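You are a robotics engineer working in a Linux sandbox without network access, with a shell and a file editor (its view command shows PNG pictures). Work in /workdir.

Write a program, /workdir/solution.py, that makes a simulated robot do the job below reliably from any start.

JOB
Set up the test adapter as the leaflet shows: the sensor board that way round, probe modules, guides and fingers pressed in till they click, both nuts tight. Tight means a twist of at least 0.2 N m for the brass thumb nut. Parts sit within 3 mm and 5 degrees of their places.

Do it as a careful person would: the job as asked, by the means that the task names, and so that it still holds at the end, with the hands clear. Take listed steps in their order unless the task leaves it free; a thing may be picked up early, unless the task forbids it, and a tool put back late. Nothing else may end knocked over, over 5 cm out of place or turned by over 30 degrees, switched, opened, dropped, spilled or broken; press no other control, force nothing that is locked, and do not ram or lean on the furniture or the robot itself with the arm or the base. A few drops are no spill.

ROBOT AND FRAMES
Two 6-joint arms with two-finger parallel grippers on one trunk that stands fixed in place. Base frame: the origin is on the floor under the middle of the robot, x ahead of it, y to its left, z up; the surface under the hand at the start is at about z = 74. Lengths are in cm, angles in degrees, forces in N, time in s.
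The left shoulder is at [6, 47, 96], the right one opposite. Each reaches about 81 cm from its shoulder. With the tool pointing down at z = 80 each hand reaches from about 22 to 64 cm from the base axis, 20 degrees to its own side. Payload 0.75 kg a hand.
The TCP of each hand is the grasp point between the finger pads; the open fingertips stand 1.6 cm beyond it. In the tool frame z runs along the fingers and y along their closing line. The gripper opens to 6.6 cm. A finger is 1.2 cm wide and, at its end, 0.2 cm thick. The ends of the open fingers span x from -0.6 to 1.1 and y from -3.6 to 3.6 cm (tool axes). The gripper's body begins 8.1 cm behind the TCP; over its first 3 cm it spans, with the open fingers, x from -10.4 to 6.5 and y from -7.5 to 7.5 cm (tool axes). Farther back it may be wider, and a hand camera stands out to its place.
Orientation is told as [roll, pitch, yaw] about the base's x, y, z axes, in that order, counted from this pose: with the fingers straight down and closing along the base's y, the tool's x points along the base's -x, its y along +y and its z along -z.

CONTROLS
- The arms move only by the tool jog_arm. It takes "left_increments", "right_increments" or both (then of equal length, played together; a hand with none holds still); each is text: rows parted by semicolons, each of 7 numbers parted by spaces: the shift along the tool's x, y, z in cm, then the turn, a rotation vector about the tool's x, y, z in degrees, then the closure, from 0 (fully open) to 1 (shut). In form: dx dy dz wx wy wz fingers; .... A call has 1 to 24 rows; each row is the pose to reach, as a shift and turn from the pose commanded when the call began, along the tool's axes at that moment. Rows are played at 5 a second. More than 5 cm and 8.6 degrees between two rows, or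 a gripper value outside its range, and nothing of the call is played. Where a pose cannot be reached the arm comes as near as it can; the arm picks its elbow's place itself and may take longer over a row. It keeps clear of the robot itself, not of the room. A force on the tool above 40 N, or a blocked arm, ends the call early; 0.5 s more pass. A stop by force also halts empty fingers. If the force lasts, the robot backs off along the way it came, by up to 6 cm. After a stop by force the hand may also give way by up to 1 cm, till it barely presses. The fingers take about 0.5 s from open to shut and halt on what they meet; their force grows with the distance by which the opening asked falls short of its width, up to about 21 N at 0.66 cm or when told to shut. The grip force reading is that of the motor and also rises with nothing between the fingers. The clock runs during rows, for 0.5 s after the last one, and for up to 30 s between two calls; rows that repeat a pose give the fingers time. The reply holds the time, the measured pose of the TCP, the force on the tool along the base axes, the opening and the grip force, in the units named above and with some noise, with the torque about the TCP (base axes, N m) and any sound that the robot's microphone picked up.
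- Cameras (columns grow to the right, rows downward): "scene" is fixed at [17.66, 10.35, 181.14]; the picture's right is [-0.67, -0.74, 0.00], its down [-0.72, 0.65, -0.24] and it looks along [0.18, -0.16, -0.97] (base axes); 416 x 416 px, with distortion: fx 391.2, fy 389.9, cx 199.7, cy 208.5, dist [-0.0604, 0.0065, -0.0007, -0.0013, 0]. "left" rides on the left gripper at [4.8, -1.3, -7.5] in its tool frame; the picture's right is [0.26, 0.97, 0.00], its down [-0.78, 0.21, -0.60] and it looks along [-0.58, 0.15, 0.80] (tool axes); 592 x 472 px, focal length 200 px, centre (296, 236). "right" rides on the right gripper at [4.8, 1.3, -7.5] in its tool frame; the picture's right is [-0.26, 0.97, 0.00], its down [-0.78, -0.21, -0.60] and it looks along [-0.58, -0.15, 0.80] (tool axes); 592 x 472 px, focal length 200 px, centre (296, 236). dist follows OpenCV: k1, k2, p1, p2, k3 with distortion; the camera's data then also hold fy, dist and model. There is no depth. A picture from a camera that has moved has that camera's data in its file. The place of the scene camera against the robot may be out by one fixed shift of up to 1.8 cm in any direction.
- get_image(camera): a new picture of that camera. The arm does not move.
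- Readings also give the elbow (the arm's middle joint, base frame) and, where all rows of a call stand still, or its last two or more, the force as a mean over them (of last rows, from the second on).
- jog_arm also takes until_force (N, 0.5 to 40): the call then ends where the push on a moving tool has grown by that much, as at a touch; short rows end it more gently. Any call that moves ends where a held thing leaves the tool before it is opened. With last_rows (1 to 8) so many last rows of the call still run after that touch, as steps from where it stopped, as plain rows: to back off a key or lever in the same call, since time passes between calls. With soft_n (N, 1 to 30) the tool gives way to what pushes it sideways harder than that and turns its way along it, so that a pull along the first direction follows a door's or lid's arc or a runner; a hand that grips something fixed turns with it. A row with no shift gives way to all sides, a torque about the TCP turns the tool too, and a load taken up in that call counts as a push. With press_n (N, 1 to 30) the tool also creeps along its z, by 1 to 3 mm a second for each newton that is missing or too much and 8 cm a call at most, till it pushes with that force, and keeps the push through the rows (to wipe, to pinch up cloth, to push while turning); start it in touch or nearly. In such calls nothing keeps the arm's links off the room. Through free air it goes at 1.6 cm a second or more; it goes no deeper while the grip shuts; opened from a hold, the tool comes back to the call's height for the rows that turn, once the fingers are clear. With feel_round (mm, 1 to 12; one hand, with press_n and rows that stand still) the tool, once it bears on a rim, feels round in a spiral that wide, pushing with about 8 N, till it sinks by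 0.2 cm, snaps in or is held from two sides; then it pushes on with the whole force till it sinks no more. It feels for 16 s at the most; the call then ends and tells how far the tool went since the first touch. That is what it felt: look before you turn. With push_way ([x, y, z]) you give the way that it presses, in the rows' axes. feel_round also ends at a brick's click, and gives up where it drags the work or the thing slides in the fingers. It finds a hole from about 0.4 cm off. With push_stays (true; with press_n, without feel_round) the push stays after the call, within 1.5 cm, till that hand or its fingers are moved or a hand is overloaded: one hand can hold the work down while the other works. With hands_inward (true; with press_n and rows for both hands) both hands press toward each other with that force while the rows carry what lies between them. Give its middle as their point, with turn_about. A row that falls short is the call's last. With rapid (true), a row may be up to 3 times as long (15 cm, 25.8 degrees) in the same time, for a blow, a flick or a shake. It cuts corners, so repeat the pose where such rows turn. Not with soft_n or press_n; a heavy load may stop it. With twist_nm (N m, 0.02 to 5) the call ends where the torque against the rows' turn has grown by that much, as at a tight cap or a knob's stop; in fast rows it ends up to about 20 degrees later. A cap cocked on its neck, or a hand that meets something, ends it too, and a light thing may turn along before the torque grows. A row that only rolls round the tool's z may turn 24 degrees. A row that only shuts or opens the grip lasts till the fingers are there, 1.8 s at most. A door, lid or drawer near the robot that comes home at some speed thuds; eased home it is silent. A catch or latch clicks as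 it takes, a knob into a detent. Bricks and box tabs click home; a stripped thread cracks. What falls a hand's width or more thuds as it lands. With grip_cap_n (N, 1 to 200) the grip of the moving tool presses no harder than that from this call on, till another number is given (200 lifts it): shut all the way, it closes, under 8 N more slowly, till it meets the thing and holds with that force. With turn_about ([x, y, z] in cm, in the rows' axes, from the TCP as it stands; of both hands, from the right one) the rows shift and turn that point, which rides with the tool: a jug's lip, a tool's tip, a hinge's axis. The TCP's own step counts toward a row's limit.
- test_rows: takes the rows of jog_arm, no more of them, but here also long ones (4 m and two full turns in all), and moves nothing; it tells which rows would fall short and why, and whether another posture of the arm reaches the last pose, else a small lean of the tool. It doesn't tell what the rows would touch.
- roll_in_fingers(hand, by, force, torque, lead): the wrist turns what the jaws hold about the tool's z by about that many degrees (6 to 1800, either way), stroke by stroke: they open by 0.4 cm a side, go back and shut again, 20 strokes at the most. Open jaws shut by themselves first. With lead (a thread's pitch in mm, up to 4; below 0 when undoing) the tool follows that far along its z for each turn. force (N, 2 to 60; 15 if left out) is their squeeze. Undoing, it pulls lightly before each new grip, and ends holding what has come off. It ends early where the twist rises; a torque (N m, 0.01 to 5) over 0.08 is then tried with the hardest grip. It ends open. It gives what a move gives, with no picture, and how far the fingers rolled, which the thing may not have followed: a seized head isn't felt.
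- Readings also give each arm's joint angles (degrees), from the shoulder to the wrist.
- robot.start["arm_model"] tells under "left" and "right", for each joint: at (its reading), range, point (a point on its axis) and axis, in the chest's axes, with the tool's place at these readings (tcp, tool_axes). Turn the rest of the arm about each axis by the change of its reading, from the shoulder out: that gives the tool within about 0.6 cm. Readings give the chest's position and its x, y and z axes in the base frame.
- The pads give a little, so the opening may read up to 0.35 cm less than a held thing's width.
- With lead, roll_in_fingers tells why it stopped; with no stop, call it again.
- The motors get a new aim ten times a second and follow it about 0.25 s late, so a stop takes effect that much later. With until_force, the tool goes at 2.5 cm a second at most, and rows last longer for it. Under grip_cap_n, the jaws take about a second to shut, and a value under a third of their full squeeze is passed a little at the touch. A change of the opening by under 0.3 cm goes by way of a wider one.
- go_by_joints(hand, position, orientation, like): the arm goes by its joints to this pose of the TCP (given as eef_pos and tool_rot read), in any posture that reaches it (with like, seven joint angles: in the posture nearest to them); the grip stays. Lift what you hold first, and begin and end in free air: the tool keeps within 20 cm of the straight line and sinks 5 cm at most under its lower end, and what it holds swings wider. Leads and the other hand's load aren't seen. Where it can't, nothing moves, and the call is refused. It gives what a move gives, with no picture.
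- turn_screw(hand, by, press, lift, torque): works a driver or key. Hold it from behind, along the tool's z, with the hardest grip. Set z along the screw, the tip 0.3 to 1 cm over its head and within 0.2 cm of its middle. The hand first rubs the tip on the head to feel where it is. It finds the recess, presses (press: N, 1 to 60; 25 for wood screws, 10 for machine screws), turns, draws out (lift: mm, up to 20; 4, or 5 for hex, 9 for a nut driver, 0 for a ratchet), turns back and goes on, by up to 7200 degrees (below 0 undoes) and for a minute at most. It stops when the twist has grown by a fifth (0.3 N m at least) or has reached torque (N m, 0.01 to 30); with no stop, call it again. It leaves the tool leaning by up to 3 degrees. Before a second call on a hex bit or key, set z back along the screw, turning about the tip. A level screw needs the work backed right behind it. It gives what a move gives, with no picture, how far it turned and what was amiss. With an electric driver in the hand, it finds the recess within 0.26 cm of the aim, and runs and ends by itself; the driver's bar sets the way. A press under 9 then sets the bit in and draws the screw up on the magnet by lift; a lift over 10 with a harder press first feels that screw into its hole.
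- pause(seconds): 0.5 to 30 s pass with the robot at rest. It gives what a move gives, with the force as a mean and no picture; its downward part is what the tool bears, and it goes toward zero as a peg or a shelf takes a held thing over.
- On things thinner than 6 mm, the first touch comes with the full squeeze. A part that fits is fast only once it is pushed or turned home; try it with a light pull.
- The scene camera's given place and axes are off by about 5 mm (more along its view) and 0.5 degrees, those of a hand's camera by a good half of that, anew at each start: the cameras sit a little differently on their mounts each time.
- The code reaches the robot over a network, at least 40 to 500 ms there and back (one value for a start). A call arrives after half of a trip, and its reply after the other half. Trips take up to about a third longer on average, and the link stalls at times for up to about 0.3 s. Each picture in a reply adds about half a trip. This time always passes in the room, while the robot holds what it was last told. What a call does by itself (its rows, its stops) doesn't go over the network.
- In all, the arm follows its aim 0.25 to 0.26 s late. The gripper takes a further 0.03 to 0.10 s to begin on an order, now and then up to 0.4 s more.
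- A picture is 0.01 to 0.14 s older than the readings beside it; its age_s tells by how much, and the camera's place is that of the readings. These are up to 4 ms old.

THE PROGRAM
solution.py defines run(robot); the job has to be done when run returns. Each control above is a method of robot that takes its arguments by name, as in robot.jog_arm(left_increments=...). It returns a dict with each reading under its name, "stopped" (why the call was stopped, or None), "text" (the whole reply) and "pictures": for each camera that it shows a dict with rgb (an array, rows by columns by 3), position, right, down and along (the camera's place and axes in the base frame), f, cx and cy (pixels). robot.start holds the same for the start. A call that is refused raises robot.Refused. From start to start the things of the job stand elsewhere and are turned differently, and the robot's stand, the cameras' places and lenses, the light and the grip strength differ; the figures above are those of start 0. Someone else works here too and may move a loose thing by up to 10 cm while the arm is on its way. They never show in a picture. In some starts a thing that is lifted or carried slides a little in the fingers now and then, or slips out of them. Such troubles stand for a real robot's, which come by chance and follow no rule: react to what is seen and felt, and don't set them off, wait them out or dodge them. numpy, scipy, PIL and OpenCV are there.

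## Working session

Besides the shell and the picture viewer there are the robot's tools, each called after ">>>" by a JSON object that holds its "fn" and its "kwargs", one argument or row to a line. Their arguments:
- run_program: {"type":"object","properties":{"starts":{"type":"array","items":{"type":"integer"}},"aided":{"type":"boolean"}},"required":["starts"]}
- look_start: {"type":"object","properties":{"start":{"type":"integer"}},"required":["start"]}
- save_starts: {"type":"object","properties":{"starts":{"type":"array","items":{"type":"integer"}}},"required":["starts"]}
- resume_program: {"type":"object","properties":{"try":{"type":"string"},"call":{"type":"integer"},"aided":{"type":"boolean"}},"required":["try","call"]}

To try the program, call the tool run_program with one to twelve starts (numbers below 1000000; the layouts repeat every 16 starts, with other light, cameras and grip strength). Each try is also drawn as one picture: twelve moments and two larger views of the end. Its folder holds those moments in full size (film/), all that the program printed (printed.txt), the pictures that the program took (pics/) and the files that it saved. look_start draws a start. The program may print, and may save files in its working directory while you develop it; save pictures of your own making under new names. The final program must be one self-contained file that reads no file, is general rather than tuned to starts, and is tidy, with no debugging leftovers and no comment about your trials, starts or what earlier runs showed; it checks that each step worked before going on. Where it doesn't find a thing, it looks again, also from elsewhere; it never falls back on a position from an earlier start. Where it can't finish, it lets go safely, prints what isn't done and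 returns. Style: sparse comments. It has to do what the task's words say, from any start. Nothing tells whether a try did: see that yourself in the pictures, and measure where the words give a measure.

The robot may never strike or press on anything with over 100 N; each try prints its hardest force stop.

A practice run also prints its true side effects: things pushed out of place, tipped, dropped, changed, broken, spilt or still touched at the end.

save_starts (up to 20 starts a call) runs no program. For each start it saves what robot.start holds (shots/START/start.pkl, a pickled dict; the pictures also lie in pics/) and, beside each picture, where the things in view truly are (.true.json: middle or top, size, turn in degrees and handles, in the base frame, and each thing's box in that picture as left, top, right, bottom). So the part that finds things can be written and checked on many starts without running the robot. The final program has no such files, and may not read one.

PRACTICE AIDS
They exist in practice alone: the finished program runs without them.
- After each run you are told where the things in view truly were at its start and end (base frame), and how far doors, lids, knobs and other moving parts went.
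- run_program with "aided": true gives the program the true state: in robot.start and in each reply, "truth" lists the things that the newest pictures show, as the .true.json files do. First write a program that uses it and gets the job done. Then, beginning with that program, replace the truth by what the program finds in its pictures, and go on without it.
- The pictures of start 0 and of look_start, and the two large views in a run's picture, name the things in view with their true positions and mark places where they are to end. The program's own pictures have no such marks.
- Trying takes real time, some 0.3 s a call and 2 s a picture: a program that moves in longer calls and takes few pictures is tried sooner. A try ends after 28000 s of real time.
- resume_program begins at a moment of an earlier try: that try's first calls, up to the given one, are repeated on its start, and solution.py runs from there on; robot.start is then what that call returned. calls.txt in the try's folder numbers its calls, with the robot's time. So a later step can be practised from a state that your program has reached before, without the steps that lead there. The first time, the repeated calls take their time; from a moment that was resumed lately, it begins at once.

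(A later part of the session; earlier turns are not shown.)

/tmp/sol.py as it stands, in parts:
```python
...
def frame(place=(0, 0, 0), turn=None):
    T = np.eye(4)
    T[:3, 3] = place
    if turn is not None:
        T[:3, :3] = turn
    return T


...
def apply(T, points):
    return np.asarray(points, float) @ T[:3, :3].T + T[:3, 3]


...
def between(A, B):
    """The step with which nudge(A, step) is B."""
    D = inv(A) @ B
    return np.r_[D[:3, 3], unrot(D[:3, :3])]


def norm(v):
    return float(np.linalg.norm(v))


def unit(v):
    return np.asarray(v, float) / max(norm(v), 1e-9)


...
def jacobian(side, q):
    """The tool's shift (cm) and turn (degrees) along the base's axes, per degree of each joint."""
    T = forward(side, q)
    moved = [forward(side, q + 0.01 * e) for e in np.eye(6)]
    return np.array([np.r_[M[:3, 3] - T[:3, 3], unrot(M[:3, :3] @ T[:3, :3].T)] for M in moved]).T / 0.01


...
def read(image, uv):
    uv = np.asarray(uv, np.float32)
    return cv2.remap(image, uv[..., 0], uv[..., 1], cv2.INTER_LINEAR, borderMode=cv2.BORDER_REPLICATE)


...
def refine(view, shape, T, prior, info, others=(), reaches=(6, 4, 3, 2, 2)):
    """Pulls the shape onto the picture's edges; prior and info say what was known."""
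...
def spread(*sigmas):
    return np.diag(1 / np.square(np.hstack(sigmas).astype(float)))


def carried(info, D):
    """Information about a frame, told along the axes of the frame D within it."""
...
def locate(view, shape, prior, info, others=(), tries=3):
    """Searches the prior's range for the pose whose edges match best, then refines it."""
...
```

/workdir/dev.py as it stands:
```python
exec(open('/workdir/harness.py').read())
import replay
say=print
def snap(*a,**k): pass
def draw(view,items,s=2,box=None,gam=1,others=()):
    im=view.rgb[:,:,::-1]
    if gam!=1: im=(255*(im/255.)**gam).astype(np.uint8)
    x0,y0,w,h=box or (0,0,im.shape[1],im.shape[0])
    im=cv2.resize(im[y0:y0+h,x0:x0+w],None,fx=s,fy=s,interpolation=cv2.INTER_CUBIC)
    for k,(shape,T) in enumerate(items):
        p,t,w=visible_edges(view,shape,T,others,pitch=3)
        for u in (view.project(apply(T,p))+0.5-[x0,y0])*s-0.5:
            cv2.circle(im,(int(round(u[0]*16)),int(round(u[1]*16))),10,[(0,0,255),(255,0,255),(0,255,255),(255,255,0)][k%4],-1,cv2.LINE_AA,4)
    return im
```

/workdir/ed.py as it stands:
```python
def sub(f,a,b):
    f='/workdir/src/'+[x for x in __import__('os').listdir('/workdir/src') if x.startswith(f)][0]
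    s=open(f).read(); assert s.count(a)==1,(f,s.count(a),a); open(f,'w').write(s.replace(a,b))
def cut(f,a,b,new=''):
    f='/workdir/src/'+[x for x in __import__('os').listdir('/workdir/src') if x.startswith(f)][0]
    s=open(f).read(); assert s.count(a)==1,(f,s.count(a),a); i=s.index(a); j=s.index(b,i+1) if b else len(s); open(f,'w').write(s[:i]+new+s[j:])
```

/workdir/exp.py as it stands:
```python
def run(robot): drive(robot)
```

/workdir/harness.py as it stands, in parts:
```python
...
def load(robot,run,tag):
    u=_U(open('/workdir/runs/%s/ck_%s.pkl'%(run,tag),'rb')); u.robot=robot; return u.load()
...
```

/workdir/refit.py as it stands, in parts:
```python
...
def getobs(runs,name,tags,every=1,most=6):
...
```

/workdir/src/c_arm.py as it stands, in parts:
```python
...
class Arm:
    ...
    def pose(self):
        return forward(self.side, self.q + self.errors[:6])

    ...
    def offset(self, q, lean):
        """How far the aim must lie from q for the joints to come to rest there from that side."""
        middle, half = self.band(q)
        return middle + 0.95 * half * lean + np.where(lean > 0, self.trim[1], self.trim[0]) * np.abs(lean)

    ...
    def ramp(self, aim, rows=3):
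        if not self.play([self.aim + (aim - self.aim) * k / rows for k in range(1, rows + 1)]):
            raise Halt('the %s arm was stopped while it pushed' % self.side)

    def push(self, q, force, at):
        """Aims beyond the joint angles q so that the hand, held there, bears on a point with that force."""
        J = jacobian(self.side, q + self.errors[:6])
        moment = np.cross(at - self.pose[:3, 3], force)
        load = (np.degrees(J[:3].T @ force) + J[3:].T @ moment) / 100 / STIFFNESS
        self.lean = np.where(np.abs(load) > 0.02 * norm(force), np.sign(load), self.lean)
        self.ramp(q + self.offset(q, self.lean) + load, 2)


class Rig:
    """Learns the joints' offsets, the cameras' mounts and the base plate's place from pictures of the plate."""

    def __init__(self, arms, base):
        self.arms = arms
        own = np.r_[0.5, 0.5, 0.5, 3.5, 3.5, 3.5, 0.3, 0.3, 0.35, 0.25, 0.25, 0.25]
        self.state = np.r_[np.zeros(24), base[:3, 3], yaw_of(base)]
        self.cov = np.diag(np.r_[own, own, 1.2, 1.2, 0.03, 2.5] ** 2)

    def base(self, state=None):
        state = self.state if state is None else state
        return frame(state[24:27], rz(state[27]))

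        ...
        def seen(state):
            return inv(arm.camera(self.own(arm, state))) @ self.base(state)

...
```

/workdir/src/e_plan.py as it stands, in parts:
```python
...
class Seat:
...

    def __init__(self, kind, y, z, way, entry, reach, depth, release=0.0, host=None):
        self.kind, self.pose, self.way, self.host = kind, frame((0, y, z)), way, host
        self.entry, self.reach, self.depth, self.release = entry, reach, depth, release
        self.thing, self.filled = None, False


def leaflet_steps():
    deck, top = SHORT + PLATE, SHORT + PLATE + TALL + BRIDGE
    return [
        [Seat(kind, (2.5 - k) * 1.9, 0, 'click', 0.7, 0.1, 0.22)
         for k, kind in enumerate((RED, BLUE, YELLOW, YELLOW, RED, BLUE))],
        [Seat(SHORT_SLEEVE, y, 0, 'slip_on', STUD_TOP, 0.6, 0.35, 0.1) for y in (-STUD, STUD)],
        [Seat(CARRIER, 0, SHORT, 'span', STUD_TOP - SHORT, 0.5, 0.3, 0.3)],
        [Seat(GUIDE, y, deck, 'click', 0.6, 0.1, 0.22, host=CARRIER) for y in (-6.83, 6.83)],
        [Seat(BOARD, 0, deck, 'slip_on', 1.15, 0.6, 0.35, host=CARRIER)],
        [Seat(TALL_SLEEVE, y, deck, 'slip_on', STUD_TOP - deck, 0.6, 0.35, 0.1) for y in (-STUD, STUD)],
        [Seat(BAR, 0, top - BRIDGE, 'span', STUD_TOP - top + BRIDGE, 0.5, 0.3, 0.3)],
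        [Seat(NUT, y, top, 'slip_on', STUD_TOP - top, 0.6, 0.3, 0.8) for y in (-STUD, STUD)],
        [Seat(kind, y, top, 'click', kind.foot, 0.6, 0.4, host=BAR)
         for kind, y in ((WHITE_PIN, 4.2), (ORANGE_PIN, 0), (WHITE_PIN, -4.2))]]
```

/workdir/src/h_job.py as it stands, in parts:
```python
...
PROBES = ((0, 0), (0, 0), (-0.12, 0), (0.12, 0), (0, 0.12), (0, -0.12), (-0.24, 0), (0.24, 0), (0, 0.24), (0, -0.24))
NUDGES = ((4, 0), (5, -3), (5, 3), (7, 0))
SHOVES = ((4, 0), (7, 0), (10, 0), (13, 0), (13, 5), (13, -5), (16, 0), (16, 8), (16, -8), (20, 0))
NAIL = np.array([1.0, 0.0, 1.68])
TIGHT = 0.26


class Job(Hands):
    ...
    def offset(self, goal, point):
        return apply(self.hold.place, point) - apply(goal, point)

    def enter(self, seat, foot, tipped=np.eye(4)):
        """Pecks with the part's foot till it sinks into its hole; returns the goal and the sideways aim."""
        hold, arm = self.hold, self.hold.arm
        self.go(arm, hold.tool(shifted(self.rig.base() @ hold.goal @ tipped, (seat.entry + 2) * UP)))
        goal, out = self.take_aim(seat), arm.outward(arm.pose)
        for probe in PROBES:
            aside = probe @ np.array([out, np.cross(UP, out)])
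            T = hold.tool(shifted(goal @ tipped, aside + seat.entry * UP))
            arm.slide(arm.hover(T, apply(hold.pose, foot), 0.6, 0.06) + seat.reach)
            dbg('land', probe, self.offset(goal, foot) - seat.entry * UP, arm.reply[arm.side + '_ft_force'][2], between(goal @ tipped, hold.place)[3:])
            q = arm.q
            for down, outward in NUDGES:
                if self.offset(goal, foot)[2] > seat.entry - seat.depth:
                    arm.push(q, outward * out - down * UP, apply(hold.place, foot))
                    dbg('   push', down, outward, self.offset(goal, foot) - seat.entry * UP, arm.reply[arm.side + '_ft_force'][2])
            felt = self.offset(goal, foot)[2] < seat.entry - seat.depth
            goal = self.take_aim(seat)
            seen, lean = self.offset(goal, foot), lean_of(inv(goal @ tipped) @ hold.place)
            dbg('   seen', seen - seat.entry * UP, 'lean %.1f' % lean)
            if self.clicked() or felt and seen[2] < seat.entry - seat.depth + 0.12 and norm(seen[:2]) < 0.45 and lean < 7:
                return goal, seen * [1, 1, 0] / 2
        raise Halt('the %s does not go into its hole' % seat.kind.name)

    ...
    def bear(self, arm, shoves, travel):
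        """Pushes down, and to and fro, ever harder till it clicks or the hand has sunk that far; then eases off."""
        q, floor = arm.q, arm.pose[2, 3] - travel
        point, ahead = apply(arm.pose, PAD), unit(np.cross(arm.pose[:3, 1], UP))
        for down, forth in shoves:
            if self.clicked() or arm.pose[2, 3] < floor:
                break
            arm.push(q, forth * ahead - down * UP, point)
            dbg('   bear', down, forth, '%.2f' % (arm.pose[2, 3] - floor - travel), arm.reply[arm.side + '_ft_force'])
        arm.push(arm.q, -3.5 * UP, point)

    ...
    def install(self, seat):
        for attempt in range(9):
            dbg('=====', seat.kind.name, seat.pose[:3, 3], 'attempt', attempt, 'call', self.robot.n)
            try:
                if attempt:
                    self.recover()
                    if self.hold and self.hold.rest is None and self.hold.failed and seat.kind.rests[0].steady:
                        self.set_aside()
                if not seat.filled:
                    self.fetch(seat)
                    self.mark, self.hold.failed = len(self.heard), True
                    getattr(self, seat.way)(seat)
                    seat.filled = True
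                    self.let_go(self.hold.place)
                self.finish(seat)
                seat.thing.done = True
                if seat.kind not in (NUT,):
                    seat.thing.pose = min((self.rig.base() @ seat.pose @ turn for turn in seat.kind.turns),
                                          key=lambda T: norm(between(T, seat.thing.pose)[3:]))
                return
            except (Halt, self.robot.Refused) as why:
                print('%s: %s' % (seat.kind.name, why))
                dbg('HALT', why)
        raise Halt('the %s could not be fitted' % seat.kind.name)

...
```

```bash
cd /workdir; cat > t35.py <<'E'
exec(open('refit.py').read())
import sys
def mods(run):
    out=[]
    for name in ('red probe module','blue probe module','yellow probe module'):
        out+=getobs([run],name,('held','examine'),most=99)
    return sorted(out,key=lambda o:o[0].tag[1])
for run in sys.argv[1:]:
    job,seats=load(None,run,'survey'); B0=job.rig.base()
    print(run)
    for v,T,tag in mods(run):
        loc=apply(inv(B0),T[:3,3])
        if abs(loc[0])>1.5 or abs(loc[1])>5.5 or loc[2]>3.2: continue
        fb=locate(v,BASE.shape,B0,spread(.1,.1,.1,.2,.2,.2),[(RED.shape,T)])
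        B=fb.pose; k=round(2.5-loc[1]/1.9); S=B@frame((0,(2.5-k)*1.9,0))
        f=refine(v,RED.shape,T,T,spread(.3,.3,.3,8,8,8),[(BASE.shape,B)],(3,3,2,2))
        def foot(X):
            X=min((X,X@frame(turn=rz(180))),key=lambda Y:norm(between(S,Y)[3:]))
            return np.r_[apply(inv(S)@X,(0,0,-.67)),between(S,X)[3:]]
        sd=np.sqrt(np.diag(np.linalg.inv(carried(f.info,frame((0,0,-.67))))))
        print(v.tag[1],tag[:4],k,'used',foot(T),'free',foot(f.pose),'%.2f %d'%(f.share,f.count),'sd',sd[:3])
E
python3 t35.py 038_start4 038_start1 038_start6 038_start9 036_start3 2>&1 | cut -c1-170 | head -90
```

```text
038_start4
86 held 0 used [-0.17 -0.09  1.64  0.17  0.02  0.15] free [-0.08 -0.    1.55 -0.46 -0.77 -0.47] 0.84 45 sd [0.06 0.08 0.06]
100 held 0 used [ 0.08  0.21 -0.27  6.24 -2.81  1.45] free [ 0.1   0.19 -0.26  5.87 -3.86  1.89] 0.85 32 sd [0.07 0.09 0.08]
105 held 0 used [ 0.04  0.12 -0.23  2.09 -1.49  1.65] free [ 0.11  0.16 -0.23  2.07 -3.57  4.65] 0.86 32 sd [0.08 0.09 0.1 ]
156 held 0 used [-0.22 -0.2   1.52  0.48  0.53 -0.37] free [-0.14 -0.16  1.49  0.61 -1.31 -1.02] 0.85 43 sd [0.06 0.08 0.08]
169 held 0 used [-0.03  0.06 -0.23  3.21 -1.08  0.71] free [ 0.07  0.15 -0.27  4.81 -3.66  0.9 ] 0.85 32 sd [0.07 0.09 0.1 ]
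256 held 0 used [-0.19 -0.19  1.79 -0.68  0.56  0.23] free [-0.16 -0.2   1.82  0.77 -0.47 -0.62] 0.37 20 sd [0.09 0.13 0.11]
266 held 0 used [-0.19 -0.12 -0.   -0.24  0.47  0.24] free [-0.21 -0.21  0.06 -2.4  -0.38 -0.29] 0.47 24 sd [0.1  0.12 0.1 ]
280 held 0 used [-0.18 -0.22  0.02 -0.4   0.27  0.89] free [-0.22 -0.25  0.05  0.16 -0.3  -0.24] 0.36 16 sd [0.1  0.13 0.11]
292 held 0 used [-0.15 -0.15 -0.09 -0.93  0.61  0.1 ] free [-0.21 -0.22 -0.04 -1.2   1.4   2.3 ] 0.43 19 sd [0.1  0.13 0.09]
302 held 0 used [-0.05 -0.24 -0.08 -0.46  0.47  0.23] free [-0.13 -0.22 -0.05  0.56  2.11  3.21] 0.33 15 sd [0.1  0.12 0.1 ]
314 held 0 used [ 0.01 -0.11 -0.07  1.92 -0.29  0.3 ] free [ 0.02 -0.01 -0.06  1.24  2.01 -7.34] 0.43 19 sd [0.11 0.14 0.12]
322 held 0 used [ 0.19 -0.47 -0.15  1.75 -0.13 -0.99] free [ 0.13 -0.41 -0.15  0.84  0.86  3.59] 0.36 15 sd [0.14 0.14 0.14]
038_start1
51 held 0 used [-0.17 -0.    1.83 -0.36  0.18  0.78] free [-0.22  0.04  1.8  -0.33  1.86  1.88] 0.87 48 sd [0.06 0.07 0.05]
63 held 0 used [-0.15 -0.04 -0.06 -0.04  0.09  1.05] free [-0.19 -0.01 -0.09 -0.65  1.75  1.89] 0.88 39 sd [0.06 0.08 0.05]
73 held 0 used [ 0.06  0.11 -0.18  3.63 -1.27  1.79] free [ 0.06  0.16 -0.22  3.43 -1.28  2.74] 0.89 36 sd [0.07 0.08 0.07]
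81 held 0 used [ 0.15  0.33 -0.33  8.64 -3.81 -0.72] free [ 0.1   0.24 -0.25  8.41 -4.09  3.89] 0.85 33 sd [0.08 0.09 0.1 ]
92 held 0 used [ 0.16  0.13 -0.33  0.81 -0.98 -0.21] free [ 0.19  0.2  -0.26  2.67 -2.42  8.04] 0.76 26 sd [0.09 0.08 0.12]
038_start6
48 held 0 used [-0.01 -0.16  1.95  0.7  -0.31 -0.86] free [ 0.05 -0.1   1.9   0.39 -0.86 -1.15] 0.84 45 sd [0.05 0.07 0.06]
58 held 0 used [-0.12 -0.17 -0.03  0.05 -0.15  1.2 ] free [-0.04 -0.14 -0.09 -1.49 -1.01  0.84] 0.83 36 sd [0.06 0.09 0.06]
69 held 0 used [ 0.03  0.17 -0.22  6.5  -2.6   1.84] free [ 0.06  0.18 -0.22  6.22 -3.37  2.65] 0.89 35 sd [0.07 0.08 0.08]
111 held 0 used [-0.18 -0.22  1.84  0.31  0.22 -0.2 ] free [-0.15 -0.19  1.81  0.14  0.24 -0.62] 0.87 46 sd [0.06 0.07 0.06]
125 held 0 used [-0.02 -0.2  -0.05 -0.18  0.02  0.67] free [-0.   -0.19 -0.07 -0.69 -0.35  0.4 ] 0.82 36 sd [0.06 0.09 0.06]
133 held 0 used [-0.09 -0.18 -0.06 -0.62 -0.09  0.76] free [-0.07 -0.19 -0.07 -1.5  -0.57  0.55] 0.82 37 sd [0.06 0.08 0.06]
143 held 0 used [-0.12 -0.22 -0.05  0.23 -0.3   0.76] free [-0.1  -0.23 -0.05 -0.56 -0.83  0.7 ] 0.81 35 sd [0.07 0.09 0.06]
155 held 0 used [-0.09 -0.21 -0.37 -0.95  0.92  0.55] free [-0.04 -0.13 -0.49 -2.95  1.39  1.91] 0.62 25 sd [0.08 0.12 0.08]
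199 held 0 used [-0.04 -0.19  1.97  0.22  0.14 -0.26] free [ 0.04 -0.15  1.93 -0.24 -1.49 -0.95] 0.85 46 sd [0.05 0.07 0.06]
207 held 0 used [-0.12 -0.17 -0.04  0.06  0.07  0.77] free [-0.05 -0.15 -0.08 -0.88 -1.4  -0.  ] 0.82 37 sd [0.06 0.08 0.06]
219 held 0 used [-0.01 -0.26 -0.03 -0.39 -0.06  0.24] free [ 0.05 -0.26 -0.07 -1.71 -1.32 -0.31] 0.84 37 sd [0.06 0.08 0.06]
229 held 0 used [-0.13 -0.32 -0.03  0.13 -0.19 -0.01] free [-0.07 -0.31 -0.07 -1.16 -1.37 -0.55] 0.84 37 sd [0.06 0.08 0.06]
237 held 0 used [ 0.1  -0.14 -0.05  0.13 -0.33  0.27] free [ 0.14 -0.14 -0.09 -1.49 -0.95  0.01] 0.83 36 sd [0.06 0.09 0.06]
245 held 0 used [-0.13 -0.18 -0.03  1.33 -0.43  0.34] free [-0.08 -0.15 -0.07  0.69 -1.11  0.25] 0.78 35 sd [0.07 0.09 0.06]
293 held 0 used [ 0.19 -0.4   1.9   0.32 -0.19 -0.48] free [ 0.28 -0.36  1.85 -0.09 -1.82 -1.27] 0.87 47 sd [0.05 0.07 0.06]
299 held 0 used [ 0.    0.07 -0.26  5.15 -1.76  0.4 ] free [ 0.07  0.16 -0.3   6.32 -3.07  0.74] 0.82 32 sd [0.06 0.08 0.08]
341 held 0 used [ 0.03 -0.25  1.83  0.22 -0.07 -0.42] free [ 0.1  -0.22  1.8  -0.29 -1.47 -0.76] 0.86 46 sd [0.06 0.07 0.06]
349 held 0 used [-0.03 -0.31 -0.04 -0.95  0.29  0.68] free [ 0.01 -0.32 -0.06 -2.32 -0.38  0.55] 0.78 34 sd [0.07 0.09 0.06]
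359 held 0 used [-0.02 -0.19 -0.04 -0.31 -0.41  0.22] free [ 0.01 -0.2  -0.07 -1.96 -0.79  0.15] 0.78 35 sd [0.07 0.09 0.06]
369 held 0 used [-0.1  -0.18 -0.04  0.1  -0.44  1.27] free [-0.08 -0.19 -0.06 -1.56 -0.44  1.71] 0.78 35 sd [0.07 0.09 0.06]
375 held 0 used [ 0.02  0.06 -0.2   4.26 -1.44  0.99] free [ 0.06  0.17 -0.24  5.26 -1.61  3.38] 0.84 32 sd [0.08 0.08 0.08]
038_start9
50 held 0 used [ 0.1   0.05  1.67 -0.31 -0.28  0.51] free [0.09 0.09 1.64 0.07 0.9  0.75] 0.87 50 sd [0.05 0.07 0.05]
62 held 0 used [-0.12 -0.18 -0.05 -0.22  0.08  1.21] free [-0.1  -0.18 -0.06 -0.86 -0.19  1.2 ] 0.85 40 sd [0.06 0.08 0.05]
70 held 0 used [-0.01  0.09 -0.19  4.26 -1.39  2.71] free [ 0.04  0.16 -0.2   5.28 -2.46  3.72] 0.84 35 sd [0.07 0.08 0.07]
80 held 0 used [ 0.15  0.38 -0.41  8.88 -3.76 -2.59] free [ 0.14  0.27 -0.3   7.58 -4.48  4.36] 0.81 31 sd [0.08 0.08 0.11]
036_start3
49 held 0 used [ 0.09 -0.1   1.94  0.91 -0.44 -0.87] free [ 0.19 -0.03  1.85  0.06 -2.23 -0.61] 0.83 43 sd [0.05 0.07 0.07]
56 held 0 used [-0.02  0.09 -0.14  1.21 -0.45  0.41] free [ 0.07  0.16 -0.23 -0.35 -1.69  1.78] 0.81 33 sd [0.06 0.08 0.07]
65 exam 0 used [ 0.01  0.01 -0.69  0.25 -0.75  0.86] free [ 0.05  0.1  -0.69  2.38 -1.5   3.53] 0.83 14 sd [0.13 0.17 0.14]
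76 held 1 used [ 0.14 -0.09  1.97  0.1  -0.71 -0.05] free [ 0.17 -0.14  1.93 -1.4   0.37 -0.88] 0.90 45 sd [0.1  0.02 0.07]
84 held 1 used [ 0.15 -0.03 -0.14  0.46 -1.61 -0.35] free [ 0.01 -0.04 -0.19 -0.19  3.   -1.04] 0.88 38 sd [0.11 0.03 0.06]
94 held 1 used [-0.07 -0.03 -0.06  0.4   0.44 -0.5 ] free [-0.11 -0.04 -0.02 -0.18  0.37 -1.6 ] 0.86 37 sd [0.1  0.03 0.1 ]
108 held 1 used [-0.03 -0.09 -0.24  0.68  7.16 -0.2 ] free [-0.27 -0.05 -0.13  1.22  9.19 -1.46] 0.91 40 sd [0.1  0.03 0.04]
120 held 1 used [-0.03 -0.05 -0.14  0.44  2.97 -0.35] free [-0.2  -0.04 -0.07 -0.38  3.23 -1.14] 0.86 39 sd [0.11 0.03 0.04]
129 held 1 used [ 0.2  -0.01 -0.22  0.58  0.67  0.06] free [ 0.04 -0.   -0.16  0.26  1.   -0.57] 0.83 36 sd [0.13 0.03 0.04]
136 exam 1 used [ 0.02  0.01 -0.66  2.48 -0.21 -0.65] free [ 0.03  0.03 -0.66  3.44 -0.28 -0.64] 0.99 22 sd [0.18 0.05 0.08]
147 held 2 used [ 0.04 -0.13  2.16  0.01  0.26  0.01] free [ 0.04 -0.16  2.15 -0.94  0.38 -1.06] 0.98 41 sd [0.1  0.02 0.1 ]
160 held 2 used [ 0.04 -0.02 -0.22  0.54  0.42 -0.3 ] free [ 0.06 -0.05 -0.3   0.3   2.09 -2.01] 0.94 31 sd [0.12 0.03 0.13]
167 exam 2 used [ 0.01 -0.01 -0.67  1.06 -0.22 -1.04] free [ 0.04  0.01 -0.69  1.66 -0.48 -1.11] 0.94 18 sd [0.2  0.08 0.15]
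178 held 3 used [-0.02 -0.03  1.95  0.15  0.61 -0.28] free [ 0.01 -0.05  1.91 -0.79  0.92 -0.77] 0.93 41 sd [0.09 0.03 0.11]
192 held 3 used [ 0.17 -0.04 -0.23  0.39 -2.6  -0.77] free [ 0.22 -0.1  -0.28 -1.12 -2.61 -1.81] 0.91 34 sd [0.1  0.03 0.14]
200 exam 3 used [ 0.   -0.01 -0.69  1.27 -0.4  -1.39] free [ 0.01  0.02 -0.68  2.18 -0.64 -1.66] 0.90 18 sd [0.2  0.08 0.17]
213 held 4 used [-0.16 -0.06  1.66 -0.28  0.93  0.04] free [-0.14 -0.11  1.61 -1.49  1.46 -0.95] 0.97 35 sd [0.1  0.03 0.14]
224 held 4 used [ 0.11 -0.01 -0.24  0.47 -3.63 -0.43] free [ 0.18 -0.06 -0.31 -0.72 -4.04 -1.24] 0.95 30 sd [0.1  0.04 0.16]
232 exam 4 used [ 0.   -0.04 -0.67  1.53 -0.38 -0.64] free [ 0.07 -0.03 -0.71  1.98 -1.06 -0.67] 0.94 17 sd [0.2  0.1  0.18]
244 held 5 used [-0.12  0.04  1.99  0.18  0.41 -0.79] free [-0.11 -0.    1.92 -1.28  1.27 -1.12] 0.94 37 sd [0.09 0.03 0.14]
253 held 5 used [ 0.18 -0.02 -0.35  0.41 -2.57 -0.77] free [ 0.22 -0.06 -0.39 -0.56 -2.94 -1.62] 0.93 30 sd [0.09 0.03 0.16]
260 exam 5 used [-0.01 -0.05 -0.66  2.   -0.43 -0.73] free [ 0.01 -0.03 -0.67  3.13 -0.91 -0.82] 0.90 17 sd [0.2  0.09 0.18]
```

```bash
cd /workdir; cat > seen.py <<'E'
import sys,re,glob
for run in sys.argv[1:]:
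  for d in sorted(glob.glob('runs/'+run+'*')):
    L=open(d+'/out.txt').read().split('=====')[1:]
    for b in L:
        name=b.split('[')[0].strip(); pl=re.findall(r"plan .*\((.*)\)",b); seen=re.findall(r"seen (\[.*\]) lean (\S+)",b)
        if seen and 'module' not in name: print(d[5:],name,pl[-1:],len(seen),seen[-1],'HALT' in b and re.findall('HALT (.*)',b)[0])
E
python3 seen.py 035 036 037
```

```text
035_start0 short sleeve ["'right', 0, 19"] 4 ('[-0.21 -0.15 -0.38]', '0.4') False
035_start0 short sleeve ["'left', 0, 27"] 11 ('[-0.15 -0.16  0.07]', '0.3') the short sleeve does not go into its hole
035_start0 short sleeve ["'left', 0, 27"] 11 ('[-0.2  -0.2  -0.01]', '0.5') the short sleeve does not go into its hole
035_start0 short sleeve ["'left', 270, -22"] 8 ('[-0.26  0.26 -0.34]', '0.8') the left arm was stopped on its way
035_start0 carrier ["'left', 0, 39"] 5 ('[ 0.04  0.06 -0.29]', '0.1') no finger gets to the carrier
035_start0 guide ["'right', 69.6, 23"] 11 ('[-0.14 -0.25  0.35]', '0.7') the guide does not go into its hole
035_start0 guide ["'right', 69.6, 23"] 3 ('[-0.06 -0.11 -0.29]', '0.2') the guide does not click
035_start0 guide ["'right', 69.6, 23"] 2 ('[-0.07 -0.14 -0.31]', '0.9') the guide does not click
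035_start0 guide ["'right', 69.6, 23"] 2 ('[ 0.03 -0.1  -0.35]', '0.6') the guide does not click
035_start0 guide ["'right', 69.6, 23"] 11 ('[-0.1  -0.41 -0.07]', '0.9') the guide does not go into its hole
035_start0 guide ["'right', 69.6, 23"] 11 ('[ 0.07 -0.2   0.08]', '0.1') the guide does not go into its hole
035_start0 guide ["'right', 69.6, 23"] 11 ('[-0.09 -0.28  0.41]', '0.3') the guide does not go into its hole
035_start0 guide ["'right', 69.6, 23"] 3 ('[ 0.01 -0.12 -0.34]', '1.6') False
035_start0 guide ["'left', -69.6, 35"] 2 ('[-0.01 -0.04 -0.3 ]', '0.1') False
035_start0 sensor board ["'left', -38.6, 47"] 2 ('[-0.04  0.1  -1.58]', '0.8') False
035_start0 tall sleeve ["'right', 0, 19"] 3 ('[-0.07 -0.16 -0.71]', '0.2') False
035_start1 short sleeve ["'right', 0, 15"] 11 ('[-1.11 -0.93 -2.35]', '0.1') the short sleeve does not go into its hole
035_start2 short sleeve ["'right', 0, 19"] 8 ('[-0.11 -0.05 -0.38]', '0.0') False
035_start2 short sleeve ["'left', 0, 27"] 11 ('[-0.21 -0.22  0.24]', '0.9') the short sleeve does not go into its hole
035_start2 short sleeve ["'left', 0, 27"] 4 ('[-0.22  0.15 -0.64]', '0.3') the left arm was stopped on its way
035_start2 carrier ["'left', 0, 39"] 11 ('[-0.26 -0.08 -0.17]', '0.2') the carrier does not go into its hole
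035_start2 carrier ["'right', 0, 31"] 2 ('[ 0.03 -0.06 -0.63]', '0.4') False
035_start2 guide ["'right', 69.6, 23"] 11 ('[ 0.18 -0.05  0.41]', '0.7') the guide does not go into its hole
035_start2 guide ["'right', 69.6, 23"] 11 ('[ 0.27 -0.32  0.32]', '0.2') the guide does not go into its hole
035_start2 guide ["'right', 69.6, 23"] 2 ('[-0.06 -0.09 -0.36]', '2.6') the guide does not click
035_start2 guide ["'right', 69.6, 23"] 2 ('[-0.03 -0.09 -0.24]', '1.7') False
035_start2 guide ["'right', 69.6, 51"] 11 ('[ 0.26 -0.31  0.09]', '0.2') the guide does not go into its hole
035_start3 short sleeve ["'right', 0, 15"] 11 ('[ 0.18 -0.17  0.32]', '1.0') the short sleeve does not go into its hole
035_start3 short sleeve ["'right', 0, 15"] 6 ('[-0.17 -0.21 -0.58]', '0.3') False
035_start3 short sleeve ["'left', 0, 27"] 6 ('[-0.14  0.13 -1.  ]', '0.3') False
035_start3 carrier ["'left', 0, 43"] 2 ('[ 0.06  0.04 -0.45]', '0.3') False
035_start3 guide ["'right', 90, 31"] 2 ('[ 0.01 -0.07 -0.53]', '0.6') False
035_start3 guide ["'right', 69.6, 47"] 6 ('[-0.06  0.35  0.31]', '5.7') the right arm was stopped on its way
035_start3 guide ["'left', -69.6, 35"] 3 ('[0.03 0.18 0.3 ]', '1.3') False
035_start3 sensor board ["'left', -38.6, 47"] 2 ('[ 0.1  -0.07 -1.51]', '1.4') False
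036_start3 short sleeve ["'right', 0, 15"] 1 ('[ 0.03 -0.01 -0.42]', '0.2') False
036_start3 short sleeve ["'left', 0, 27"] 1 ('[ 0.06 -0.01 -0.6 ]', '0.9') False
036_start3 carrier ["'left', 0, 43"] 1 ('[-0.    0.04 -0.31]', '0.4') False
036_start3 guide ["'right', 90, 27"] 1 ('[ 0.08  0.08 -0.59]', '0.5') False
036_start3 guide ["'left', -69.6, 35"] 1 ('[ 0.03 -0.04 -0.64]', '0.7') the guide does not sit right
036_start3 guide ["'left', -69.6, 35"] 1 ('[-0.    0.08 -0.54]', '1.3') False
036_start3 sensor board ["'left', -38.6, 47"] 1 ('[-0.07 -0.08 -0.39]', '0.9') False
036_start3 tall sleeve ["'right', 0, 15"] 1 ('[-0.13 -0.08 -0.9 ]', '2.3') False
036_start3 tall sleeve ["'left', 0, 31"] 1 ('[-0.04  0.04 -0.89]', '0.1') False
037_start3 bar ["'right', 90, 39"] 1 ('[-0.06 -0.09 -0.82]', '0.5') False
037_start3 nut ["'right', 0, 15"] 1 ('[-0.07 -0.05 -0.79]', '0.5') False
037_start3 nut ["'right', 0, 47"] 2 ('[ 0.07  0.07 -0.71]', '0.2') False
037_start3 white finger ["'right', 0, 39"] 1 ('[-0.21 -0.13 -0.55]', '1.6') False
037_start3 orange finger ["'right', 0, 31"] 1 ('[-0.12 -0.02 -0.6 ]', '3.2') False
037_start3 white finger ["'right', 0, 23"] 1 ('[-0.    0.03 -0.58]', '0.7') False
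```

```bash
cd /workdir; cp -r src src_038; python3 - <<'E'
from ed import *
sub('c_arm',"""        return middle + 0.95 * half * lean + np.where(lean > 0, self.trim[1], self.trim[0]) * np.abs(lean)""",
"""        return middle + 0.95 * half * lean + (self.trim[0] * (1 - lean) + self.trim[1] * (1 + lean)) / 2""")
cut('c_arm',"    def push(self","class Rig",'''    def push(self, q, down, outward, at):
        """Aims beyond the joint angles q so that the hand, held there, bears on a point with that force.

        Only the shoulder gives; friction keeps the other joints from wandering.
        """
        J, force = jacobian(self.side, q + self.errors[:6]), outward * self.outward(self.pose) - down * UP
        moment = np.cross(at - self.pose[:3, 3], force)
        load = (np.degrees(J[:3].T @ force) + J[3:].T @ moment) / 100 / STIFFNESS
        self.lean = np.eye(6)[1]
        self.ramp(q + self.offset(q, self.lean) + load, 2)


''')
sub('h_job',"NUDGES = ((4, 0), (5, -3), (5, 3), (7, 0))","NUDGES = ((4, 0), (7, 0), (6, 4), (6, -4), (8, 0))")
sub('h_job',"SHOVES = ((4, 0), (7, 0), (10, 0), (13, 0), (13, 5), (13, -5), (16, 0), (16, 8), (16, -8), (20, 0))",
 "SHOVES = ((4, 0), (7, 0), (10, 0), (13, 0), (13, 5), (13, -4), (16, 0), (16, 7), (16, -5), (20, 0))")
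sub('h_job',"arm.push(q, outward * out - down * UP, apply(hold.place, foot))","arm.push(q, down, outward, apply(hold.place, foot))")
sub('h_job',"""        point, ahead = apply(arm.pose, PAD), unit(np.cross(arm.pose[:3, 1], UP))
        for down, forth in shoves:""","""        point = apply(arm.pose, PAD)
        for down, outward in shoves:""")
sub('h_job',"arm.push(q, forth * ahead - down * UP, point)","arm.push(q, down, outward, point)")
sub('h_job',"dbg('   bear', down, forth, '%.2f' % (arm.pose[2, 3] - floor - travel),","dbg('   bear', down, outward, apply(arm.pose, PAD) - point,")
sub('h_job',"arm.push(arm.q, -3.5 * UP, point)","arm.push(arm.q, 3.5, 0, point)")
sub('h_job',"""            aside = probe @ np.array([out, np.cross(UP, out)])
""","""            aside = probe @ np.array([out, np.cross(UP, out)]) + seat.beyond * unit(arm.pose[:3, 2] * [1, 1, 0])
""")
sub('e_plan',"release=0.0, host=None):","release=0.0, host=None, beyond=0.0):")
sub('e_plan',"        self.thing, self.filled = None, False","        self.beyond, self.thing, self.filled = beyond, None, False")
sub('e_plan',"'click', 0.7, 0.1, 0.22)","'click', 0.7, 0.1, 0.22, beyond=0.13)")
sub('h_job',"for attempt in range(9):","for attempt in range(ATTEMPTS):")
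sub('h_job',"TIGHT = 0.26","TIGHT = 0.26\nATTEMPTS = 9")
E
grep -n "push(" src/*.py; printf 'ATTEMPTS=3\ndef run(robot): drive(robot,upto=6)\n' > exp.py
cat > mod.sh <<'E'
#!/bin/bash
# mod.sh RUN nlines : compact insertion log
for d in runs/$1*; do echo "#### $d"; sed -n '/=====/,$p' $d/out.txt | grep -E "=====|^plan|land|push|seen|bear|HALT|heard|  held" | sed -E 's/probe module//; s/\[ +/[/; s/ +/ /g; s/held [0-9.]+ [0-9.]+ n [0-9]+ /h/; s/ #[0-9]+//; s/<< [0-9]+ jog_arm None heard://' | cut -c1-90 | head -${2:-60}; done
E
chmod +x mod.sh
```

```text
src/c_arm.py:267:    def push(self, q, down, outward, at):
src/h_job.py:65:                    arm.push(q, down, outward, apply(hold.place, foot))
src/h_job.py:94:            arm.push(q, down, outward, point)
src/h_job.py:96:        arm.push(arm.q, 3.5, 0, point)
```

>>> {"fn": "run_program", "kwargs": {
  "starts": [1,4,6,9]
}}

```text
start 1: the program ran to its end; ended at 398 s after 229 calls; force stops 0; side effects: none; picture: runs/039_start1/film.png
truly, at the start (base frame, cm): white board carrier middle [42.4, 26.4, 75.8], turned -72.0 degrees; green sensor board middle [50.8, 29.2, 76.0], turned -72.0 degrees; brown bridge bar middle [58.3, 31.7, 75.7], turned -72.0 degrees; short black sleeve middle [43.1, -0.3, 74.9], turned -94.0 degrees; tall silver sleeve middle [44.1, 4.3, 75.5], turned -103.0 degrees; short black sleeve middle [49.7, -2.2, 74.9], turned -84.0 degrees; tall silver sleeve middle [43.5, -12.8, 75.5], turned -51.0 degrees; red probe module middle [48.3, -26.5, 76.1], turned -124.0 degrees; blue probe module middle [42.9, -34.4, 76.1], turned -124.0 degrees; yellow probe module middle [53.1, -29.7, 76.1], turned -124.0 degrees; yellow probe module middle [50.4, -33.7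, 76.1], turned -124.0 degrees; red probe module middle [45.6, -30.4, 76.1], turned -124.0 degrees; blue probe module middle [40.2, -38.4, 76.1], turned -124.0 degrees; black board guide middle [47.7, -37.7, 75.7], turned -124.0 degrees; brass thumb nut middle [64.0, -37.1, 74.7], turned -87.0 degrees; black board guide middle [44.9, -41.6, 75.7], turned -124.0 degrees
truly, at the end (base frame, cm): white board carrier middle [42.4, 26.4, 75.8], turned -72.0 degrees; green sensor board middle [50.8, 29.2, 76.0], turned -72.0 degrees; brown bridge bar middle [58.3, 31.7, 75.7], turned -72.0 degrees; short black sleeve middle [43.1, -0.3, 74.9], turned -94.0 degrees; tall silver sleeve middle [44.1, 4.3, 75.5], turned -103.0 degrees; short black sleeve middle [49.7, -2.2, 74.9], turned -84.0 degrees; tall silver sleeve middle [43.5, -12.8, 75.5], turned -51.0 degrees; red probe module middle [58.5, 0.5, 77.2], turned -89.0 degrees; blue probe module middle [58.5, -1.2, 77.2], turned -90.0 degrees; yellow probe module middle [58.4, -3.2, 77.1], turned -91.0 degrees; yellow probe module middle [58.5, -5.1, 77.2], turned -91.0 degrees; red probe module middle [58.4, -7.1, 77.2], turned -91.0 degrees; blue probe module middle [58.4, -9.0, 77.2], turned -90.0 degrees; black board guide middle [47.5, -37.7, 75.7], turned -124.0 degrees; brass thumb nut middle [64.0, -37.1, 74.7], turned -87.0 degrees; black board guide middle [44.8, -41.7, 75.7], turned -124.0 degrees

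start 4: the program ran to its end; ended at 422 s after 235 calls; force stops 0; side effects: none; picture: runs/039_start4/film.png
truly, at the start (base frame, cm): white board carrier middle [50.4, 26.3, 75.8], turned -98.0 degrees; green sensor board middle [59.1, 25.2, 76.0], turned -98.0 degrees; brown bridge bar middle [66.9, 24.1, 75.7], turned -98.0 degrees; short black sleeve middle [46.4, 4.3, 74.9], turned -74.0 degrees; tall silver sleeve middle [57.6, 12.0, 75.5], turned -126.0 degrees; short black sleeve middle [50.5, -8.8, 74.9], turned -120.0 degrees; tall silver sleeve middle [43.8, -13.9, 75.5], turned -85.0 degrees; red probe module middle [41.9, -20.2, 76.1], turned -118.0 degrees; blue probe module middle [37.3, -28.7, 76.1], turned -118.0 degrees; yellow probe module middle [47.0, -23.0, 76.1], turned -118.0 degrees; yellow probe module middle [44.7, -27.2, 76.1], turned -118.0 degrees; red probe module middle [39.6, -24.4, 76.1], turned -118.0 degrees; blue probe module middle [35.1, -32.9, 76.1], turned -118.0 degrees; black board guide middle [42.4, -31.4, 75.7], turned -118.0 degrees; brass thumb nut middle [58.3, -29.0, 74.7], turned -77.0 degrees; black board guide middle [40.2, -35.6, 75.7], turned -118.0 degrees
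truly, at the end (base frame, cm): white board carrier middle [50.4, 26.3, 75.8], turned -98.0 degrees; green sensor board middle [59.1, 25.2, 76.0], turned -98.0 degrees; brown bridge bar middle [66.9, 24.1, 75.7], turned -98.0 degrees; short black sleeve middle [46.4, 4.3, 74.9], turned -74.0 degrees; tall silver sleeve middle [57.6, 12.0, 75.5], turned -126.0 degrees; short black sleeve middle [50.5, -8.8, 74.9], turned -120.0 degrees; tall silver sleeve middle [43.8, -13.9, 75.5], turned -85.0 degrees; red probe module middle [58.4, 0.5, 77.2], turned -88.0 degrees; blue probe module middle [58.5, -1.4, 77.1], turned -90.0 degrees; yellow probe module middle [58.5, -3.3, 77.1], turned 90.0 degrees; yellow probe module middle [58.5, -5.2, 77.1], turned -90.0 degrees; red probe module middle [58.5, -7.1, 77.1], turned -90.0 degrees; blue probe module middle [58.4, -9.0, 77.2], turned -90.0 degrees; black board guide middle [42.3, -31.6, 75.7], turned -118.0 degrees; brass thumb nut middle [58.3, -29.0, 74.7], turned -77.0 degrees; black board guide middle [40.1, -35.8, 75.7], turned -118.0 degrees

start 6: the program ran to its end; ended at 415 s after 233 calls; force stops 0; side effects: none; picture: runs/039_start6/film.png
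truly, at the start (base frame, cm): white board carrier middle [54.4, 28.7, 75.8], turned -88.0 degrees; green sensor board middle [63.2, 29.1, 76.0], turned -88.0 degrees; brown bridge bar middle [71.1, 29.4, 75.7], turned -88.0 degrees; short black sleeve middle [43.3, 1.5, 74.9], turned -115.0 degrees; tall silver sleeve middle [48.4, 6.7, 75.5], turned -58.0 degrees; short black sleeve middle [50.4, -2.1, 74.9], turned -51.0 degrees; tall silver sleeve middle [39.5, -4.7, 75.5], turned -86.0 degrees; red probe module middle [44.0, -22.3, 76.1], turned -73.0 degrees; blue probe module middle [46.7, -31.5, 76.1], turned -73.0 degrees; yellow probe module middle [49.5, -20.6, 76.1], turned -73.0 degrees; yellow probe module middle [50.9, -25.2, 76.1], turned -73.0 degrees; red probe module middle [45.3, -26.9, 76.1], turned -73.0 degrees; blue probe module middle [48.1, -36.1, 76.1], turned -73.0 degrees; black board guide middle [52.3, -29.8, 75.7], turned -73.0 degrees; brass thumb nut middle [73.4, -33.7, 74.7], turned -104.0 degrees; black board guide middle [53.7, -34.4, 75.7], turned -73.0 degrees
truly, at the end (base frame, cm): white board carrier middle [54.4, 28.7, 75.8], turned -88.0 degrees; green sensor board middle [63.2, 29.1, 76.0], turned -88.0 degrees; brown bridge bar middle [71.1, 29.4, 75.7], turned -88.0 degrees; short black sleeve middle [43.3, 1.5, 74.9], turned -115.0 degrees; tall silver sleeve middle [48.4, 6.7, 75.5], turned -58.0 degrees; short black sleeve middle [50.4, -2.1, 74.9], turned -51.0 degrees; tall silver sleeve middle [39.5, -4.7, 75.5], turned -86.0 degrees; red probe module middle [58.5, 0.5, 77.1], turned 90.0 degrees; blue probe module middle [58.4, -1.3, 77.3], turned -91.0 degrees; yellow probe module middle [58.5, -3.3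, 77.1], turned -90.0 degrees; yellow probe module middle [58.5, -5.2, 77.1], turned -90.0 degrees; red probe module middle [58.5, -7.1, 77.1], turned -90.0 degrees; blue probe module middle [58.5, -9.0, 77.1], turned -90.0 degrees; black board guide middle [52.2, -29.9, 75.7], turned -72.0 degrees; brass thumb nut middle [73.4, -33.7, 74.7], turned -104.0 degrees; black board guide middle [53.7, -34.4, 75.7], turned -72.0 degrees

start 9: the program ran to its end; ended at 488 s after 299 calls; force stops 2, the hardest at 40 N; side effects: none; picture: runs/039_start9/film.png
truly, at the start (base frame, cm): white board carrier middle [49.2, 18.5, 75.8], turned -74.0 degrees; green sensor board middle [57.7, 20.8, 76.0], turned -74.0 degrees; brown bridge bar middle [65.3, 22.9, 75.7], turned -74.0 degrees; short black sleeve middle [45.5, -11.3, 74.9], turned -73.0 degrees; tall silver sleeve middle [51.2, 2.8, 75.5], turned -90.0 degrees; short black sleeve middle [46.0, 3.4, 74.9], turned -55.0 degrees; tall silver sleeve middle [56.6, -21.1, 75.5], turned -76.0 degrees; red probe module middle [42.8, -20.1, 76.1], turned -124.0 degrees; blue probe module middle [37.4, -28.0, 76.1], turned -124.0 degrees; yellow probe module middle [47.6, -23.4, 76.1], turned -124.0 degrees; yellow probe module middle [44.9, -27.3, 76.1], turned -124.0 degrees; red probe module middle [40.1, -24.1, 76.1], turned -124.0 degrees; blue probe module middle [34.7, -32.0, 76.1], turned -124.0 degrees; black board guide middle [42.2, -31.3, 75.7], turned -124.0 degrees; brass thumb nut middle [56.7, -30.8, 74.7], turned -78.0 degrees; black board guide middle [39.5, -35.3, 75.7], turned -124.0 degrees
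truly, at the end (base frame, cm): white board carrier middle [49.2, 18.5, 75.8], turned -74.0 degrees; green sensor board middle [57.7, 20.8, 76.0], turned -74.0 degrees; brown bridge bar middle [65.3, 22.9, 75.7], turned -74.0 degrees; short black sleeve middle [45.5, -11.3, 74.9], turned -73.0 degrees; tall silver sleeve middle [51.2, 2.8, 75.5], turned -90.0 degrees; short black sleeve middle [46.0, 3.4, 74.9], turned -55.0 degrees; tall silver sleeve middle [56.6, -21.1, 75.5], turned -76.0 degrees; red probe module middle [58.4, 0.4, 77.2], turned -89.0 degrees; blue probe module middle [58.5, -1.3, 77.1], turned -88.0 degrees; yellow probe module middle [58.4, -3.1, 77.3], turned -90.0 degrees; yellow probe module middle [58.8, -6.4, 76.9], turned 162.0 degrees; red probe module middle [39.9, -24.2, 76.1], turned -123.0 degrees; blue probe module middle [34.6, -32.2, 76.1], turned -123.0 degrees; black board guide middle [42.1, -31.4, 75.7], turned -123.0 degrees; brass thumb nut middle [56.7, -30.8, 74.7], turned -78.0 degrees; black board guide middle [39.5, -35.4, 75.7], turned -123.0 degrees
yellow probe module: the right arm was stopped on its way
yellow probe module: the yellow probe module is not on its seat
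yellow probe module: the grip on the yellow probe module went wrong
yellow probe module: the grip on the yellow probe module went wrong
STOPPED the yellow probe module could not be fitted
```

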